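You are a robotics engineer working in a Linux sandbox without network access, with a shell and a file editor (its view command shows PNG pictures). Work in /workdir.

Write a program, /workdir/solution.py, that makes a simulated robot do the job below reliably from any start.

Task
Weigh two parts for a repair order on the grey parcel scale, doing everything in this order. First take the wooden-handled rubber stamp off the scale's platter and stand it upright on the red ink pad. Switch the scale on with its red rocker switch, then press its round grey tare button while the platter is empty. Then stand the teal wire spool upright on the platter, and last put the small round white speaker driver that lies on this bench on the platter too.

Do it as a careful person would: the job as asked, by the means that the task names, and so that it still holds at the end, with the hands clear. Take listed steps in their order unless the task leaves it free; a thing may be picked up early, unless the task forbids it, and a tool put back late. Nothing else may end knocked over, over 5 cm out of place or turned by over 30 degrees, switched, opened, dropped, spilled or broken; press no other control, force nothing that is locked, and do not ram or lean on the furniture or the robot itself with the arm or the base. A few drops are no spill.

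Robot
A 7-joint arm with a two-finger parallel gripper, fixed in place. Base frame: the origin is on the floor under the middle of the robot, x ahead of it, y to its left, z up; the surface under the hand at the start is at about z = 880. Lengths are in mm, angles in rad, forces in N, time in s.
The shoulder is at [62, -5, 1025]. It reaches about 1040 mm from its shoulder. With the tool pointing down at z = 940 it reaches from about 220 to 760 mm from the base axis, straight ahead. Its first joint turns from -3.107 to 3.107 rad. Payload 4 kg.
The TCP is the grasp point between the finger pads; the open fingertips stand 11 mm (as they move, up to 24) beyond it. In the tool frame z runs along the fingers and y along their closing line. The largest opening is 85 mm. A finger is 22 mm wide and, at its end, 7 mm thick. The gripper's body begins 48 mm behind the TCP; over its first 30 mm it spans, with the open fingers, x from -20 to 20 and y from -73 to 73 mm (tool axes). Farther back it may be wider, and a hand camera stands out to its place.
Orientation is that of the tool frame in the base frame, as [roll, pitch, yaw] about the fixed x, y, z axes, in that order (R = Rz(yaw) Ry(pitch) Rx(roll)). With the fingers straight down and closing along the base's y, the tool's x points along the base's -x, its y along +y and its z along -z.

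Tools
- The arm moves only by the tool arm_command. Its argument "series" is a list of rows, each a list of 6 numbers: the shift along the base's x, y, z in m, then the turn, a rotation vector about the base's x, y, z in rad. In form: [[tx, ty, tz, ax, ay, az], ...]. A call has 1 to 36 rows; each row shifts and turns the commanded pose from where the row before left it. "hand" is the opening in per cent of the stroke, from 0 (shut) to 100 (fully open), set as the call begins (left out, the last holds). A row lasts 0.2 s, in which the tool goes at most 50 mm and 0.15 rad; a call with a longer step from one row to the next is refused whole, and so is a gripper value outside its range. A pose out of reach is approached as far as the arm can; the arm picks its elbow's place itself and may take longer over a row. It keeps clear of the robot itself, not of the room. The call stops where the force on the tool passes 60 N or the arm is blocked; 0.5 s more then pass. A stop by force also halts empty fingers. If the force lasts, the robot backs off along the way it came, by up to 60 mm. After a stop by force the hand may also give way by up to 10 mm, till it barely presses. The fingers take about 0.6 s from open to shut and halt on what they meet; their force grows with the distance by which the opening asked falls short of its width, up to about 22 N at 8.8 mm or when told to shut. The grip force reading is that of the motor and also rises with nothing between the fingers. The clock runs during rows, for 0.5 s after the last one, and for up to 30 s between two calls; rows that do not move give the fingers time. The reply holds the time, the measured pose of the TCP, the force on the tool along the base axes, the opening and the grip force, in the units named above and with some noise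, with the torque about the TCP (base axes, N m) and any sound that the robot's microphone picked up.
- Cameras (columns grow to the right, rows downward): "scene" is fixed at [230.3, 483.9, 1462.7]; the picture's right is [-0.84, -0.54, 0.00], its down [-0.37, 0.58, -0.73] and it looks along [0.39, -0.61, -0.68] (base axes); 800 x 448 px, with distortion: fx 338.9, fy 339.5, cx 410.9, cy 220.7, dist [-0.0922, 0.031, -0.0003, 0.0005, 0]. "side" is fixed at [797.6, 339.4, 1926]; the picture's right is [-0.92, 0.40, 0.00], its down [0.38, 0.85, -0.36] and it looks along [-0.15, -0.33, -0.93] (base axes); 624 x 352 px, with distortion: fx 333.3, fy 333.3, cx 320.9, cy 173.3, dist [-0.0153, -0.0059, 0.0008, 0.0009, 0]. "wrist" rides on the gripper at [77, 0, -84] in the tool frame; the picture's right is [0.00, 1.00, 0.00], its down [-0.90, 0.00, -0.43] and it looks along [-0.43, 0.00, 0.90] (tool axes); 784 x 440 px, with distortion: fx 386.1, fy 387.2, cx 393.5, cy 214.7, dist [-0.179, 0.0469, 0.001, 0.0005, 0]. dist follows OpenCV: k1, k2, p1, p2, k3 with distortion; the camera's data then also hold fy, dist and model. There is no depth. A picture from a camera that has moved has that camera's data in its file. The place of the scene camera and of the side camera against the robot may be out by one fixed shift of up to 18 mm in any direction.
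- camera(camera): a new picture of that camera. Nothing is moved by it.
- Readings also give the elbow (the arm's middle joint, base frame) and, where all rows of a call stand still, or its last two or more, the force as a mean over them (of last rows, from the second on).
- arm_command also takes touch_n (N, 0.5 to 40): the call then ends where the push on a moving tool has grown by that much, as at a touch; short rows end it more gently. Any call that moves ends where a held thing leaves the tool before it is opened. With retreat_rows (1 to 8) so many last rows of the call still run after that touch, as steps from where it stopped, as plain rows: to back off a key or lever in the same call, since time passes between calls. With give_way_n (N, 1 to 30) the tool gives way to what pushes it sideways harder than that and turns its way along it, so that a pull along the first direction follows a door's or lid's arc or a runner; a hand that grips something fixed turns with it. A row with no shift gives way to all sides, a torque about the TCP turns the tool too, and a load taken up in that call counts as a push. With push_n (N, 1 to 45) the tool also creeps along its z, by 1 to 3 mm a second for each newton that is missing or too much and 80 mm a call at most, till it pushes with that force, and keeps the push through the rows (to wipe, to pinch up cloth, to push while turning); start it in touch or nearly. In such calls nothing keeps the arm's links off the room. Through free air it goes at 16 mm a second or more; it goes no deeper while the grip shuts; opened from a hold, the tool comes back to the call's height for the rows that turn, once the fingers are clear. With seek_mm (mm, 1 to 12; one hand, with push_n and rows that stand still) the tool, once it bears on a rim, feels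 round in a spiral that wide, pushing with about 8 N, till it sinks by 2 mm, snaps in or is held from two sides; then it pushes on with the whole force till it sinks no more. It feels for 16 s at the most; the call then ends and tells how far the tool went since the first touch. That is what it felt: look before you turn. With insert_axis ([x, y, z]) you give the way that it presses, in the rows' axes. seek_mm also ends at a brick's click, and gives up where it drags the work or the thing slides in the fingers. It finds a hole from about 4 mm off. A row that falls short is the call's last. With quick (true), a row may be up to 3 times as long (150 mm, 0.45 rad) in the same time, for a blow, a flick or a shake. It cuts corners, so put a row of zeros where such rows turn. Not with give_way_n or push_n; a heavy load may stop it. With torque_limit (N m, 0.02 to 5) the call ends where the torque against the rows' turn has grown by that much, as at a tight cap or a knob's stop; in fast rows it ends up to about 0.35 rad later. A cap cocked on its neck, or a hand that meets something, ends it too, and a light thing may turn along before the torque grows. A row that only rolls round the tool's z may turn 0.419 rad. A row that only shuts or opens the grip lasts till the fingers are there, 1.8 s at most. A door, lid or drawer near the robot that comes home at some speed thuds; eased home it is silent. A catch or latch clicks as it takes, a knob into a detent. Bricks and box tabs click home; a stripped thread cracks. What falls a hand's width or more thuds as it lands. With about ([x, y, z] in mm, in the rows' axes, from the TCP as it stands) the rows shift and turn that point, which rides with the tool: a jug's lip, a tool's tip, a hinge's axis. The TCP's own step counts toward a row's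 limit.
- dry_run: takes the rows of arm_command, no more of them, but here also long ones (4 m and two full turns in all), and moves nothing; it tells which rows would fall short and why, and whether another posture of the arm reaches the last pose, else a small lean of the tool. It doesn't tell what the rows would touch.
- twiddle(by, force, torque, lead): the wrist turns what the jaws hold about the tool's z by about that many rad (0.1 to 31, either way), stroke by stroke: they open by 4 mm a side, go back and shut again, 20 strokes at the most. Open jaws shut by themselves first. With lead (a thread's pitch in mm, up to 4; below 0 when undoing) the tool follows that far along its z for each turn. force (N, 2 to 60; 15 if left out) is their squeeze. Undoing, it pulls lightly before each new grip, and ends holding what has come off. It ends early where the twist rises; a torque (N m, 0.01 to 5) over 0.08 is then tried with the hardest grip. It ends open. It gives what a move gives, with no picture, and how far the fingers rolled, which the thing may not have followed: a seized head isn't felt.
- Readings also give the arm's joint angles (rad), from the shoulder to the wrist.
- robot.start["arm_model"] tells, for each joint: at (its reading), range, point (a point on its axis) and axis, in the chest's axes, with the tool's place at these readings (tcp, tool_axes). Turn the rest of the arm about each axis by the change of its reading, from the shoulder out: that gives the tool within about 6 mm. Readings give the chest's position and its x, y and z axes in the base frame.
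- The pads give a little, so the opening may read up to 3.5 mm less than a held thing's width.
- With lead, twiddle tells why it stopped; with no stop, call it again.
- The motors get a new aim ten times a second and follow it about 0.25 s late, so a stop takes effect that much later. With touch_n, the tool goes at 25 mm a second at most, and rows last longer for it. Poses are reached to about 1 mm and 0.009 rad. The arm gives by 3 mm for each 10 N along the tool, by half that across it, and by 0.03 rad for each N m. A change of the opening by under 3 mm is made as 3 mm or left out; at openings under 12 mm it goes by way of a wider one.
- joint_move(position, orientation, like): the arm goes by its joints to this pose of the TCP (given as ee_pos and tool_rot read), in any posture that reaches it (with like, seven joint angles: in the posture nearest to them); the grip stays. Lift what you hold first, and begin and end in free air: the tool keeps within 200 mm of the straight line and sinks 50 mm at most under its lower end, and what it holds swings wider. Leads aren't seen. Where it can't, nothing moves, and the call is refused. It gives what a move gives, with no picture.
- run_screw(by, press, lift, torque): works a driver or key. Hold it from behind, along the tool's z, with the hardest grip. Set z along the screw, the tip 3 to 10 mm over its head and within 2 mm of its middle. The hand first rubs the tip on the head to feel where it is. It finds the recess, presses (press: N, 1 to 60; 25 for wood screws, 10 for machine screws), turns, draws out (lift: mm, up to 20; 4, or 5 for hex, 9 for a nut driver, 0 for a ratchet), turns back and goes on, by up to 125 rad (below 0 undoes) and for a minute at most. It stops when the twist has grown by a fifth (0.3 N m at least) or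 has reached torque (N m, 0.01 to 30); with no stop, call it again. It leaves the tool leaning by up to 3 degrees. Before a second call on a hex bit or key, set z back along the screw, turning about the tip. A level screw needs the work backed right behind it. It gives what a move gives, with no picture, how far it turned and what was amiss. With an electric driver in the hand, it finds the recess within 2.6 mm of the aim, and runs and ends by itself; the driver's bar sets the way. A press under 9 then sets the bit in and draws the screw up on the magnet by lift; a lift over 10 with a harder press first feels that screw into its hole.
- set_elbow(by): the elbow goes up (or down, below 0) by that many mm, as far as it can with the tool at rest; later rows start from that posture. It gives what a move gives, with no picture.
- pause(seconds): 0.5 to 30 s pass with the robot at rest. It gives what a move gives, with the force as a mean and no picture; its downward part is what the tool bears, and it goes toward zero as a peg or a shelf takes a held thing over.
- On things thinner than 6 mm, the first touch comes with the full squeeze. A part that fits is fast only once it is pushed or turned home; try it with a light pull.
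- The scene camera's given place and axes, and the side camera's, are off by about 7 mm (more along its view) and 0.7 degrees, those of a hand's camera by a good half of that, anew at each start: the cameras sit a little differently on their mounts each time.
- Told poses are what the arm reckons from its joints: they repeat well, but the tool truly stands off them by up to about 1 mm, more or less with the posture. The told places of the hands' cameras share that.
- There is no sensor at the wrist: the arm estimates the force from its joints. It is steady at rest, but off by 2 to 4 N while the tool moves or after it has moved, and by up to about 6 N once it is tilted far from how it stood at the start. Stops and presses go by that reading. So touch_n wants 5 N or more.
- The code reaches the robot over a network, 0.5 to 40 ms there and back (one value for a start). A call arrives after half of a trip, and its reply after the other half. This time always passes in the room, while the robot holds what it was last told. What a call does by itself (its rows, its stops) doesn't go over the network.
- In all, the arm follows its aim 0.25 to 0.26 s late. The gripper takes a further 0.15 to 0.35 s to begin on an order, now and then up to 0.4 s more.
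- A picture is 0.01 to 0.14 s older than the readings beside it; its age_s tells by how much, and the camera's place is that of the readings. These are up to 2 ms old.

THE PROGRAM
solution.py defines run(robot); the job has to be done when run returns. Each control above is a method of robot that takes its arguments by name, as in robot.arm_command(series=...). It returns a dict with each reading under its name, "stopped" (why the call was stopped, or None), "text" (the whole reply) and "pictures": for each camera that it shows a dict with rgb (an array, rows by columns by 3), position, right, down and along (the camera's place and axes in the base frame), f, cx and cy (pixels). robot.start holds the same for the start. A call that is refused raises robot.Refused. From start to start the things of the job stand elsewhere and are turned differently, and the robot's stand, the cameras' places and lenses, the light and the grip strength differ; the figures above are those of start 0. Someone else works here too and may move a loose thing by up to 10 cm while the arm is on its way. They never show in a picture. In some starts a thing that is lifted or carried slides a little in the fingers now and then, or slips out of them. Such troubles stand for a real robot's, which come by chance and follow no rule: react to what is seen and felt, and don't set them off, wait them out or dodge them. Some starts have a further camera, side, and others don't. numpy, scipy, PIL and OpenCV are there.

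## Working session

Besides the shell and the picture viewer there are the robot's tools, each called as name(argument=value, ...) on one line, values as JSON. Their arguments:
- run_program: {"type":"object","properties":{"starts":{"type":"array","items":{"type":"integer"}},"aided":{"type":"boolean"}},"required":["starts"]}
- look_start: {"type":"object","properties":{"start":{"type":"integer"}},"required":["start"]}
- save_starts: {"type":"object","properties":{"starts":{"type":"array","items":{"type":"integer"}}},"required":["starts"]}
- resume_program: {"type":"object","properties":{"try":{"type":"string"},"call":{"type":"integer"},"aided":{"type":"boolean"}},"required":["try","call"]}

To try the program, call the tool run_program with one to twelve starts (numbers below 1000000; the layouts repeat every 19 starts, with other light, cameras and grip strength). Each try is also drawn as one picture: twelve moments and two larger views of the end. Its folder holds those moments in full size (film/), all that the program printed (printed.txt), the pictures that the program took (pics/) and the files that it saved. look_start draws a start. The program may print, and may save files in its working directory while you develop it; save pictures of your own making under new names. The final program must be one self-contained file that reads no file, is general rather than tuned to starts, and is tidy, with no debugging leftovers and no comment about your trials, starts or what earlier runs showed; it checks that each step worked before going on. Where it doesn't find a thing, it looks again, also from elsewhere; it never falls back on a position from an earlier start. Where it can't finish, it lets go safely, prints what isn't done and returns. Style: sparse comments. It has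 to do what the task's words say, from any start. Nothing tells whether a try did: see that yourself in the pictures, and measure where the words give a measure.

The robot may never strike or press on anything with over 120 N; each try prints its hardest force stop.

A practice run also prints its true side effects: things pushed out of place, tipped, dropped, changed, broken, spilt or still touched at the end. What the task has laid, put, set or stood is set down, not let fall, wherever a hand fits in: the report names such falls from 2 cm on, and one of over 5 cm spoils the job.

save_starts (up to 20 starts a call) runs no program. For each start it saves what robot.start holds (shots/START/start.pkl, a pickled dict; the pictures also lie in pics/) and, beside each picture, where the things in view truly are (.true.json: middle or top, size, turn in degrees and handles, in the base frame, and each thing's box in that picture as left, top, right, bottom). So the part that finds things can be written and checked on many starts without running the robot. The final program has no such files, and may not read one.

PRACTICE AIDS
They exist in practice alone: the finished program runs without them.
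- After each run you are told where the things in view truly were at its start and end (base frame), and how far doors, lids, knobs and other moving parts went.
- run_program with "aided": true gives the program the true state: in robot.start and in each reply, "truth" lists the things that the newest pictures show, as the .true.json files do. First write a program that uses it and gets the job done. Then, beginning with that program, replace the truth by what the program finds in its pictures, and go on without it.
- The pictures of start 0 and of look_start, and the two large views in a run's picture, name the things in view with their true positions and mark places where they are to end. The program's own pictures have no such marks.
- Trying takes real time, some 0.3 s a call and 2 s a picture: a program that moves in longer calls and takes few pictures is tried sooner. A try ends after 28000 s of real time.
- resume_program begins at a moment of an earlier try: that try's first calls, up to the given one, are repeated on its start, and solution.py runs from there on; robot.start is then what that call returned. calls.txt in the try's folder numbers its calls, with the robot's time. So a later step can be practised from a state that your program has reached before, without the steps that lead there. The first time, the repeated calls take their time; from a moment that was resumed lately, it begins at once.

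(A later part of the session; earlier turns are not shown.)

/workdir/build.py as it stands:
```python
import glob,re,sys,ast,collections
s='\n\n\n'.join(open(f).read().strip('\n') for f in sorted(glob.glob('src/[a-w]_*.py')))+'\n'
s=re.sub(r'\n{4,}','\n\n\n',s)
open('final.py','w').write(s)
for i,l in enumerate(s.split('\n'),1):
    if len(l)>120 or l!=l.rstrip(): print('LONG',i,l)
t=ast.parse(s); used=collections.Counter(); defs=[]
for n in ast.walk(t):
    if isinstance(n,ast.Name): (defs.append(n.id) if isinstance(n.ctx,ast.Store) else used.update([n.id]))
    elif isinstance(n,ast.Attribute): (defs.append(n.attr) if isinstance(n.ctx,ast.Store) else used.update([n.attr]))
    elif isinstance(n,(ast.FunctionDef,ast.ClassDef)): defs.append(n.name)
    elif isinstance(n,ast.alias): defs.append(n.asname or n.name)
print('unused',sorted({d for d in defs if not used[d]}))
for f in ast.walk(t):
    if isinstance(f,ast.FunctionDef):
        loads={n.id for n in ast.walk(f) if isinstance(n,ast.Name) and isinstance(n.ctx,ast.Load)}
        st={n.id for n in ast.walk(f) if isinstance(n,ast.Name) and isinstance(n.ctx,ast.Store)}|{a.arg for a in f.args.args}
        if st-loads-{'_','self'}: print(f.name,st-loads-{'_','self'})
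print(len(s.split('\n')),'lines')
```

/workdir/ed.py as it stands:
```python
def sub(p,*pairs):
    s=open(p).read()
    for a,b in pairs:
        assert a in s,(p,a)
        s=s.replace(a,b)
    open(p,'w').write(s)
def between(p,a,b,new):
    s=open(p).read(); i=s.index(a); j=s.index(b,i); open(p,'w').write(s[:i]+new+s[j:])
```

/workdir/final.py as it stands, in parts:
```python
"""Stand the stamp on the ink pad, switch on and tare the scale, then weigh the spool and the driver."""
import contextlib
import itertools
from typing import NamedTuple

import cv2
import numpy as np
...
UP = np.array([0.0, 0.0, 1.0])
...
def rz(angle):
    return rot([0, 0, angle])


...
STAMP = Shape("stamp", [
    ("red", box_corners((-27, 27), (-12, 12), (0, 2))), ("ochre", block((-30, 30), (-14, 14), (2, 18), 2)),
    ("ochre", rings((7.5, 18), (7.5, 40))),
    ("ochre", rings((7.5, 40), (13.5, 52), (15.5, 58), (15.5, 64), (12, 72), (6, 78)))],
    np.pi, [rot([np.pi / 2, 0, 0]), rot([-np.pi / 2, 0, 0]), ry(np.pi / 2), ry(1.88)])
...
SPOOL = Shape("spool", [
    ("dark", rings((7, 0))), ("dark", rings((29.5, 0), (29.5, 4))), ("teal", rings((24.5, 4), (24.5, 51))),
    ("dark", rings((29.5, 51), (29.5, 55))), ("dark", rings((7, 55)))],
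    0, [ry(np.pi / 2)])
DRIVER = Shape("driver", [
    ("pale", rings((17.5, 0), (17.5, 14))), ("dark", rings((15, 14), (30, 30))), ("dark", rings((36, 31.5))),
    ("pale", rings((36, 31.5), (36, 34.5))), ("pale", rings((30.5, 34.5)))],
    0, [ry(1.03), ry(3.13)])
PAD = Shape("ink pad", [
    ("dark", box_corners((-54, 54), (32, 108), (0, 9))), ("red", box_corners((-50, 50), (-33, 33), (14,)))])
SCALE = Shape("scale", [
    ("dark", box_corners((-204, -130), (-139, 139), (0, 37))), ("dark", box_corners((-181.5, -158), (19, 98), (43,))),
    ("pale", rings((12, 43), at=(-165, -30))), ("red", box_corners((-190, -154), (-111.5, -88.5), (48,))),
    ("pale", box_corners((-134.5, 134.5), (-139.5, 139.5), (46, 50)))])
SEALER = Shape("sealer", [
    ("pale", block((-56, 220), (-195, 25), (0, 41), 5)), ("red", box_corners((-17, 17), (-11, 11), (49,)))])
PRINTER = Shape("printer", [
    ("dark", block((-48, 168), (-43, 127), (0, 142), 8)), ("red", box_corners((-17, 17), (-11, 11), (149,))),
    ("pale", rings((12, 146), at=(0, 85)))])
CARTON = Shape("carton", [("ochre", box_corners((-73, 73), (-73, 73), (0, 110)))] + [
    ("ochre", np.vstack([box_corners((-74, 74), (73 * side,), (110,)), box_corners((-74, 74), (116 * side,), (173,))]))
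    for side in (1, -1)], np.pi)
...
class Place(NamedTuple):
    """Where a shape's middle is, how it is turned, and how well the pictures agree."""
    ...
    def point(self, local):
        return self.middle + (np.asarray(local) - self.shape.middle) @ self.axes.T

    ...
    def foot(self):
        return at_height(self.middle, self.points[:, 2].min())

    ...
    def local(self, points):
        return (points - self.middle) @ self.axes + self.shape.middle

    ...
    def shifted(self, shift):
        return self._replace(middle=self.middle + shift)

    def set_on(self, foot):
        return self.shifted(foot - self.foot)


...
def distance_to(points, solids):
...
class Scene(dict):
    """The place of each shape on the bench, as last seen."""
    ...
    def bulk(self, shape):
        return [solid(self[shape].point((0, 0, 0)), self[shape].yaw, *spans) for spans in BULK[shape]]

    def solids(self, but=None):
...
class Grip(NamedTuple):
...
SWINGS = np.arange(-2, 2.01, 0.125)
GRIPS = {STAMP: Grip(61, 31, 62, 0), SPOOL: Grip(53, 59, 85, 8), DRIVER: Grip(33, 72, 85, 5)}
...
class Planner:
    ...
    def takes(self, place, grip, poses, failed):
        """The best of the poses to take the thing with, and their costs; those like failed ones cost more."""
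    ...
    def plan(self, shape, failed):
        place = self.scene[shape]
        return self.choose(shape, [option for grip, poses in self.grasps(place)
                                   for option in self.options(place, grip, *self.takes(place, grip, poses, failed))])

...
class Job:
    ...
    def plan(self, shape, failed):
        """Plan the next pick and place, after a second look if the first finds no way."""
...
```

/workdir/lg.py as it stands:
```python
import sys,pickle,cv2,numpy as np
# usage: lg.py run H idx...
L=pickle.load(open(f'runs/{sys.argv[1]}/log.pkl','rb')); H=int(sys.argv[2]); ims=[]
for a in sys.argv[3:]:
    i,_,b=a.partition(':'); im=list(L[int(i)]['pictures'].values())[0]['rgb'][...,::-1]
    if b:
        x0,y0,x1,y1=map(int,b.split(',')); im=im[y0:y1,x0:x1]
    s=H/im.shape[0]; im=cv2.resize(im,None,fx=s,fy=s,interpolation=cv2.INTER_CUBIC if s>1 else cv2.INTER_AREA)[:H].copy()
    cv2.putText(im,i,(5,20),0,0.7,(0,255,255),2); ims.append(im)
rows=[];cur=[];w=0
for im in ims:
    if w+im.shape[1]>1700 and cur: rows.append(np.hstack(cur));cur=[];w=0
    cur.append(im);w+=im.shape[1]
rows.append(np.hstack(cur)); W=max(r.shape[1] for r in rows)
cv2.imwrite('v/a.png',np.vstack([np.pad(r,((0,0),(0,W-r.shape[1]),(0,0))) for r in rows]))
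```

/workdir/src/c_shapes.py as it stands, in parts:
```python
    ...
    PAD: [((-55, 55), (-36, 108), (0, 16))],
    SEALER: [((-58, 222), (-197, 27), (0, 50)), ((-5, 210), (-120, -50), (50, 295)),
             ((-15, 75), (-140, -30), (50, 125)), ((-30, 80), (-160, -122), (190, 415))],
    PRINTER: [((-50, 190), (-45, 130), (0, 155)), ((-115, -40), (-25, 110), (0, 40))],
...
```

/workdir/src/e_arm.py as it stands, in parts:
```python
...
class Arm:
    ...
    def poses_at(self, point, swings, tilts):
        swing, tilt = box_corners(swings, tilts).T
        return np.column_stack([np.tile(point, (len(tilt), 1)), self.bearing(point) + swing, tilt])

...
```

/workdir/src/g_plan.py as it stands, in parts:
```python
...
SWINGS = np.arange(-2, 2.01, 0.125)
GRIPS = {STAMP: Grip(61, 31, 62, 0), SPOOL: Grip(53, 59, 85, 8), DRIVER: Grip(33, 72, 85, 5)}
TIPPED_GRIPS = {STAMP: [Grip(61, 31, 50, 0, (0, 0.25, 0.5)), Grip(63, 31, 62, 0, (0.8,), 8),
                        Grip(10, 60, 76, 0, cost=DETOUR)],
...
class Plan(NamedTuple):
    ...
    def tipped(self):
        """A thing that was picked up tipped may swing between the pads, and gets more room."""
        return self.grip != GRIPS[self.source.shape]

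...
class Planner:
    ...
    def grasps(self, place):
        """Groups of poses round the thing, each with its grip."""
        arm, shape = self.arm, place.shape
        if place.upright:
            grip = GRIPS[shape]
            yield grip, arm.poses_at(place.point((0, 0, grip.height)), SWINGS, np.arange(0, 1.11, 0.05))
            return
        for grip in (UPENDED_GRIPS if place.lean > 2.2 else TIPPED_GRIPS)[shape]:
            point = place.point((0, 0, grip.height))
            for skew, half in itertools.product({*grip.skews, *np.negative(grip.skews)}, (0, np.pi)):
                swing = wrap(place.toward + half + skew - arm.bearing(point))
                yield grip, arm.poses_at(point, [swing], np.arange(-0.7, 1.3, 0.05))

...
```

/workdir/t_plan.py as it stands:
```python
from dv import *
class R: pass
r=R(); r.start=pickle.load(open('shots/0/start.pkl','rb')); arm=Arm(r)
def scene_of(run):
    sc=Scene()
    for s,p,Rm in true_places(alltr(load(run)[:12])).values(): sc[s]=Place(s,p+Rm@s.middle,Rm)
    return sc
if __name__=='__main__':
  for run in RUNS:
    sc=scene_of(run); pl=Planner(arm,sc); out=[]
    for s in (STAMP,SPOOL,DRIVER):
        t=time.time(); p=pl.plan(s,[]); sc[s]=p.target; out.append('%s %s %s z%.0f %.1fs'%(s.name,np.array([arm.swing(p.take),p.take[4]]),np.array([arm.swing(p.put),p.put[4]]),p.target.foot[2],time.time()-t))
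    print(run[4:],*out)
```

```bash
cd /workdir; cp final.py solution.py; cat > t_plan4.py <<'E'
from t_plan import *
import re,collections
from multiprocessing import Pool
SH={s.name:s for s in (SCALE,SEALER,PRINTER,CARTON,PAD,STAMP,SPOOL,DRIVER)}
RR=sorted(glob.glob('runs/01[56]_*'))
def parse(r):
    sc=Scene()
    for n,p,y in re.findall(r'(scale|sealer|printer|carton|ink pad|stamp|spool|driver)@(\[[^\]]*\]) lean 0.00 to \S+ yaw (\S+)',open(r+'/out.txt').read()):
        if SH[n] not in sc: sc[SH[n]]=Place(SH[n],np.array(eval(p)),rz(float(y)),0.6)
    return sc
def job(k):
    rng=np.random.default_rng(k); r=RR[k%19]; sc=parse(r); pl=Planner(arm,sc)
    s=(DRIVER,SPOOL,DRIVER,PAD,DRIVER,SPOOL,STAMP)[(k//19)%7]
    if s in (SPOOL,DRIVER): sc[STAMP]=Place(STAMP,sc[PAD].middle,sc[PAD].axes).set_on(sc[PAD].point((0,0,14)))
    if s is DRIVER: sc[SPOOL]=sc[SPOOL].set_on(sc[SCALE].point((-20,-50,50)))
    old=sc.pop(s)
    for _ in range(500):
        p=old.shifted(rz(rng.uniform(0,7))@[rng.uniform(40,100),0,0])
        flat=[np.r_[b[:2],1000,b[3:5],900,b[6:]] for b in sc.solids(s) if b[2]+b[5]>p.foot[2]+3 and b[2]-b[5]<p.foot[2]+60]
        gap=distance_to(p.points*[1,1,0]+[0,0,1000],flat).min()
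        if gap>3 and (s is not STAMP or (abs(sc[SCALE].local(p.points)[:,:2])<130).all()): break
    sc[s]=p
    try: q=pl.plan(STAMP if s is PAD else s,[]); res='ok' if q.target.upright and (q.source.shape is not STAMP or q.target.foot[2]<900) else 'detour'
    except Trouble: res='FAIL'
    return k,r[-2:],s.name,res,p.foot.round(),round(gap),{f.name:round(distance_to(p.points+10*UP,sc.bulk(f)).min()) for f in (SEALER,PRINTER) if 0}, (p.middle-sc[SEALER].point((0,0,0))).round()[:2]
with Pool(2) as p: R=p.map(job,eval(sys.argv[1]),1)
print(collections.Counter((r[2],r[3]) for r in R))
for r in R:
    if r[3]!='ok': print(*r)
E
time python t_plan4.py "range(798)"
```

```text
Counter({('driver', 'ok'): 331, ('spool', 'ok'): 228, ('stamp', 'ok'): 114, ('ink pad', 'ok'): 111, ('driver', 'FAIL'): 11, ('ink pad', 'detour'): 3})
2 59 driver FAIL [831. 443. 880.] 15 {} [32. 78.]
73 73 ink pad detour [515. 215. 880.] 13 {} [-282. -151.]
135 59 driver FAIL [749. 432. 880.] 4 {} [-50.  67.]
173 59 driver FAIL [833. 433. 880.] 5 {} [34. 68.]
268 59 driver FAIL [868. 477. 880.] 19 {} [ 69. 112.]
306 59 driver FAIL [846. 491. 880.] 4 {} [ 47. 126.]
339 73 ink pad detour [502. 204. 880.] 6 {} [-295. -161.]
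344 59 driver FAIL [890. 489. 880.] 6 {} [ 91. 124.]
439 59 driver FAIL [868. 483. 880.] 13 {} [ 70. 118.]
457 58 ink pad detour [615. 180. 880.] 4 {} [-182. -185.]
477 59 driver FAIL [866. 437. 880.] 9 {} [68. 72.]
572 59 driver FAIL [892. 464. 880.] 32 {} [93. 99.]
667 59 driver FAIL [884. 477. 880.] 19 {} [ 85. 112.]
743 59 driver FAIL [875. 438. 880.] 10 {} [76. 73.]
real	4m39.091s
user	9m9.775s
sys	0m4.507s
```

```bash
cd /workdir; cat > t_plan5.py <<'E'
from t_plan import *
import re
SH={s.name:s for s in (SCALE,SEALER,PRINTER,CARTON,PAD,STAMP,SPOOL,DRIVER)}
def parse(r):
    sc=Scene()
    for n,p,y in re.findall(r'(scale|sealer|printer|carton|ink pad|stamp|spool|driver)@(\[[^\]]*\]) lean 0.00 to \S+ yaw (\S+)',open(r+'/out.txt').read()):
        if SH[n] not in sc: sc[SH[n]]=Place(SH[n],np.array(eval(p)),rz(float(y)),0.6)
    return sc
sc=parse('runs/015_start59'); sc[SPOOL]=sc[SPOOL].set_on(sc[SCALE].point((-20,-50,50))); pl=Planner(arm,sc)
print(sc[SEALER].point((0,0,0)),sc[PRINTER].point((0,0,0)))
for name,grip,sw,ti in (('now',GRIPS[DRIVER],SWINGS,np.arange(0,1.11,.05)),('fine',GRIPS[DRIVER],np.arange(-2,2,.04),np.arange(0,1.3,.03)),('narrow',Grip(33,72,79,0),SWINGS,np.arange(0,1.11,.05)),('narrow fine',Grip(33,72,79,-4),np.arange(-2,2,.04),np.arange(0,1.3,.03))):
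    print(name)
    for y in range(430,511,16):
        row=''
        for x in range(720,901,15):
            p=sc[DRIVER].set_on(np.array([x,y,880.]))
            if distance_to(p.points+3*UP,sc.solids(DRIVER)).min()<2.9: row+='#'; continue
            row+='o' if len(pl.takes(p,grip,arm.poses_at(p.point((0,0,33)),sw,ti),[])[0]) else '.'
        print(y,row)
E
python t_plan5.py; python lg.py 015_start59 440 23 1
```

```text
[798.8 365.  880. ] [860.85 576.11 880.  ]
now
430 o############
446 ooo..........
462 oooooo.......
478 oooooooooo...
494 oooooo#######
510 oo#o#########
fine
430 o############
446 ooo..........
462 ooooooo......
478 ooooooooooo..
494 oooooo#######
510 oo#o#########
narrow
430 o############
446 oooo.........
462 oooooooo.....
478 oooooooooooo.
494 oooooo#######
510 oo#o#########
narrow fine
430 o############
446 ooooo........
462 oooooooo.....
478 ooooooooooooo
494 oooooo#######
510 oo#o#########
```

View /workdir/v/a.png

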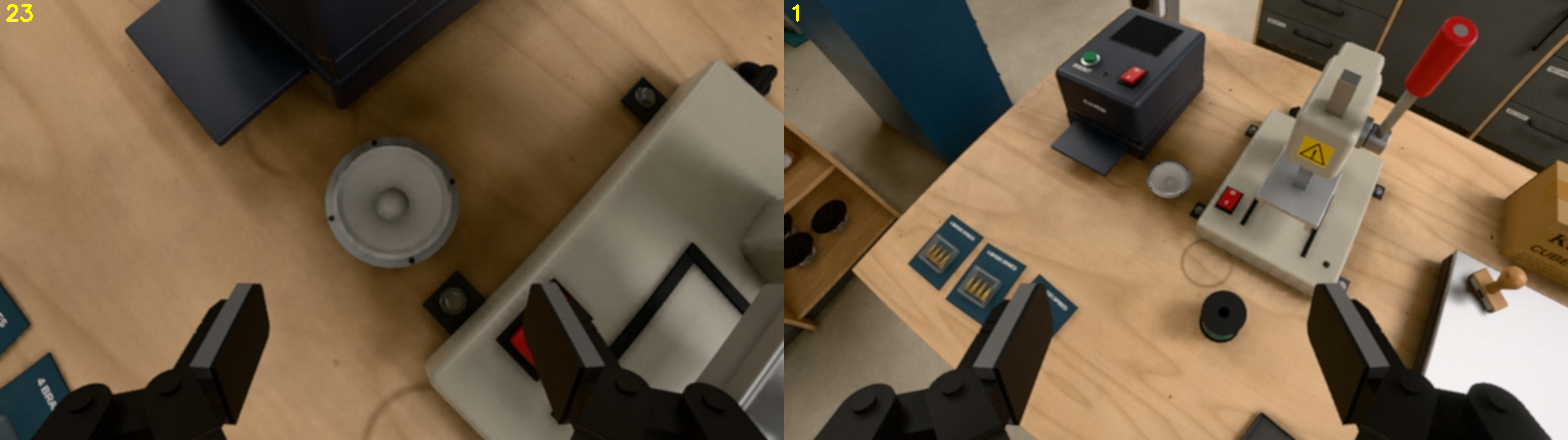

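```bash
cd /workdir; python - <<'E'
from ed import *
sub('src/c_shapes.py',("""    SEALER: [((-58, 222), (-197, 27), (0, 50)), ((-5, 210), (-120, -50), (50, 295)),
             ((-15, 75), (-140, -30), (50, 125)), ((-30, 80), (-160, -122), (190, 415))],""",
"""    SEALER: [((-58, 222), (-197, 27), (0, 43)), ((-24, 24), (-18, 18), (0, 53)), ((-5, 210), (-120, -50), (0, 295)),
             ((-15, 75), (-140, -30), (0, 125)), ((-30, 80), (-160, -122), (190, 415))],"""))
E
sed -i "s/for name,grip,sw,ti in .*/for name,grip,sw,ti in [('now',GRIPS[DRIVER],SWINGS,np.arange(0,1.11,.05))]+[(str(g),g,SWINGS,np.arange(0,1.11,.05)) for g in (Grip(33,72,79,0),Grip(33,72,79,-4),Grip(33,72,79,-8))]:/" t_plan5.py; python t_plan5.py
```

```text
[798.8 365.  880. ] [860.85 576.11 880.  ]
now
430 o############
446 oooo.........
462 oooooooo.....
478 ooooooooooo..
494 oooooo#######
510 oo#o#########
Grip(height=33, width=72, opening=79, depth=0, skews=(0,), cost=0.0)
430 o############
446 oooo.........
462 ooooooooo....
478 ooooooooooooo
494 oooooo#######
510 oo#o#########
Grip(height=33, width=72, opening=79, depth=-4, skews=(0,), cost=0.0)
430 o############
446 oooo.........
462 ooooooooooo..
478 ooooooooooooo
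494 oooooo#######
510 oo#o#########
Grip(height=33, width=72, opening=79, depth=-8, skews=(0,), cost=0.0)
430 o############
446 ooooo........
462 oooooooooooo.
478 ooooooooooooo
494 oooooo#######
510 oo#o#########
```

```bash
cd /workdir; python - <<'E'
from ed import *
sub('src/g_plan.py',("GRIPS = {STAMP: Grip(61, 31, 62, 0), SPOOL: Grip(53, 59, 85, 8), DRIVER: Grip(33, 72, 85, 5)}\n",
"""GRIPS = {STAMP: [Grip(61, 31, 62, 0)], SPOOL: [Grip(53, 59, 85, 8), Grip(53, 59, 70, 0, cost=10)],
         DRIVER: [Grip(33, 72, 85, 5), Grip(33, 72, 80, -6, cost=10)]}
"""),
("return self.grip != GRIPS[self.source.shape]","return not self.source.upright"),
("""            grip = GRIPS[shape]
            yield grip, arm.poses_at""","""            for grip in GRIPS[shape]:
                yield grip, arm.poses_at"""))
E
python build.py; time python t_plan4.py "range(2,798*2,19)"; python t_plan.py | cut -c1-170 | head -5
```

```text
unused ['_', '__init__', 'run', 'total']
match {'total'}
1301 lines
Counter({('driver', 'ok'): 26, ('spool', 'ok'): 24, ('ink pad', 'ok'): 12, ('stamp', 'ok'): 12, ('driver', 'FAIL'): 10})
2 59 driver FAIL [831. 443. 880.] 15 {} [32. 78.]
135 59 driver FAIL [749. 432. 880.] 4 {} [-50.  67.]
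173 59 driver FAIL [833. 433. 880.] 5 {} [34. 68.]
306 59 driver FAIL [846. 491. 880.] 4 {} [ 47. 126.]
344 59 driver FAIL [890. 489. 880.] 6 {} [ 91. 124.]
477 59 driver FAIL [866. 437. 880.] 9 {} [68. 72.]
572 59 driver FAIL [892. 464. 880.] 32 {} [93. 99.]
743 59 driver FAIL [875. 438. 880.] 10 {} [76. 73.]
1009 59 driver FAIL [848. 491. 880.] 4 {} [ 49. 126.]
1275 59 driver FAIL [845. 445. 880.] 17 {} [46. 80.]
start10 stamp [0.25 0.25] [-0.28  0.25] z894 0.6s spool [-0.12  0.25] [0.06 0.25] z930 2.0s driver [-0.37  0.6 ] [-0.49  0.6 ] z930 1.1s
start13 stamp [0.25 0.35] [-0.17  0.35] z894 0.5s spool [-0.37  0.4 ] [-0.29  0.4 ] z930 1.5s driver [0.12 0.35] [-0.27  0.35] z930 1.1s
start17 stamp [-0.38  0.4 ] [-0.38  0.4 ] z894 0.5s spool [0.12 0.35] [-0.18  0.35] z930 1.6s driver [0.  0.3] [-0.26  0.3 ] z930 1.1s
start2 stamp [0.38 0.55] [0.52 0.55] z894 0.5s spool [0.  0.3] [-0.08  0.3 ] z930 1.4s driver [0.25 0.65] [-0.27  0.65] z930 0.9s
start20 stamp [0.38 0.35] [-1.04  0.35] z894 0.6s spool [0.25 0.25] [-0.03  0.25] z930 2.1s driver [0.12 0.25] [-0.53  0.25] z930 1.3s
real	0m34.622s
user	1m7.218s
sys	0m0.985s
```

```bash
cd /workdir; python - <<'E'
from ed import *
sub('src/a_head.py',('''then weigh the spool and the driver."""
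''','''then weigh the spool and the driver.

The hand camera surveys the bench, and things are found by matching simple 3-D shapes to its pictures.
Each grasp is planned round the obstacles, corrected by a closer look, and checked after setting down.
"""
'''))
E
python build.py; cp final.py solution.py; python -c "import solution"; grep -n "open(\|pickle\|truth\|print" solution.py
```

```text
unused ['_', '__init__', 'run', 'total']
match {'total'}
1305 lines
264:PRINTER = Shape("printer", [
1303:        print(f"Stopped because {trouble}. Not done: {'; '.join(steps)}.")
```

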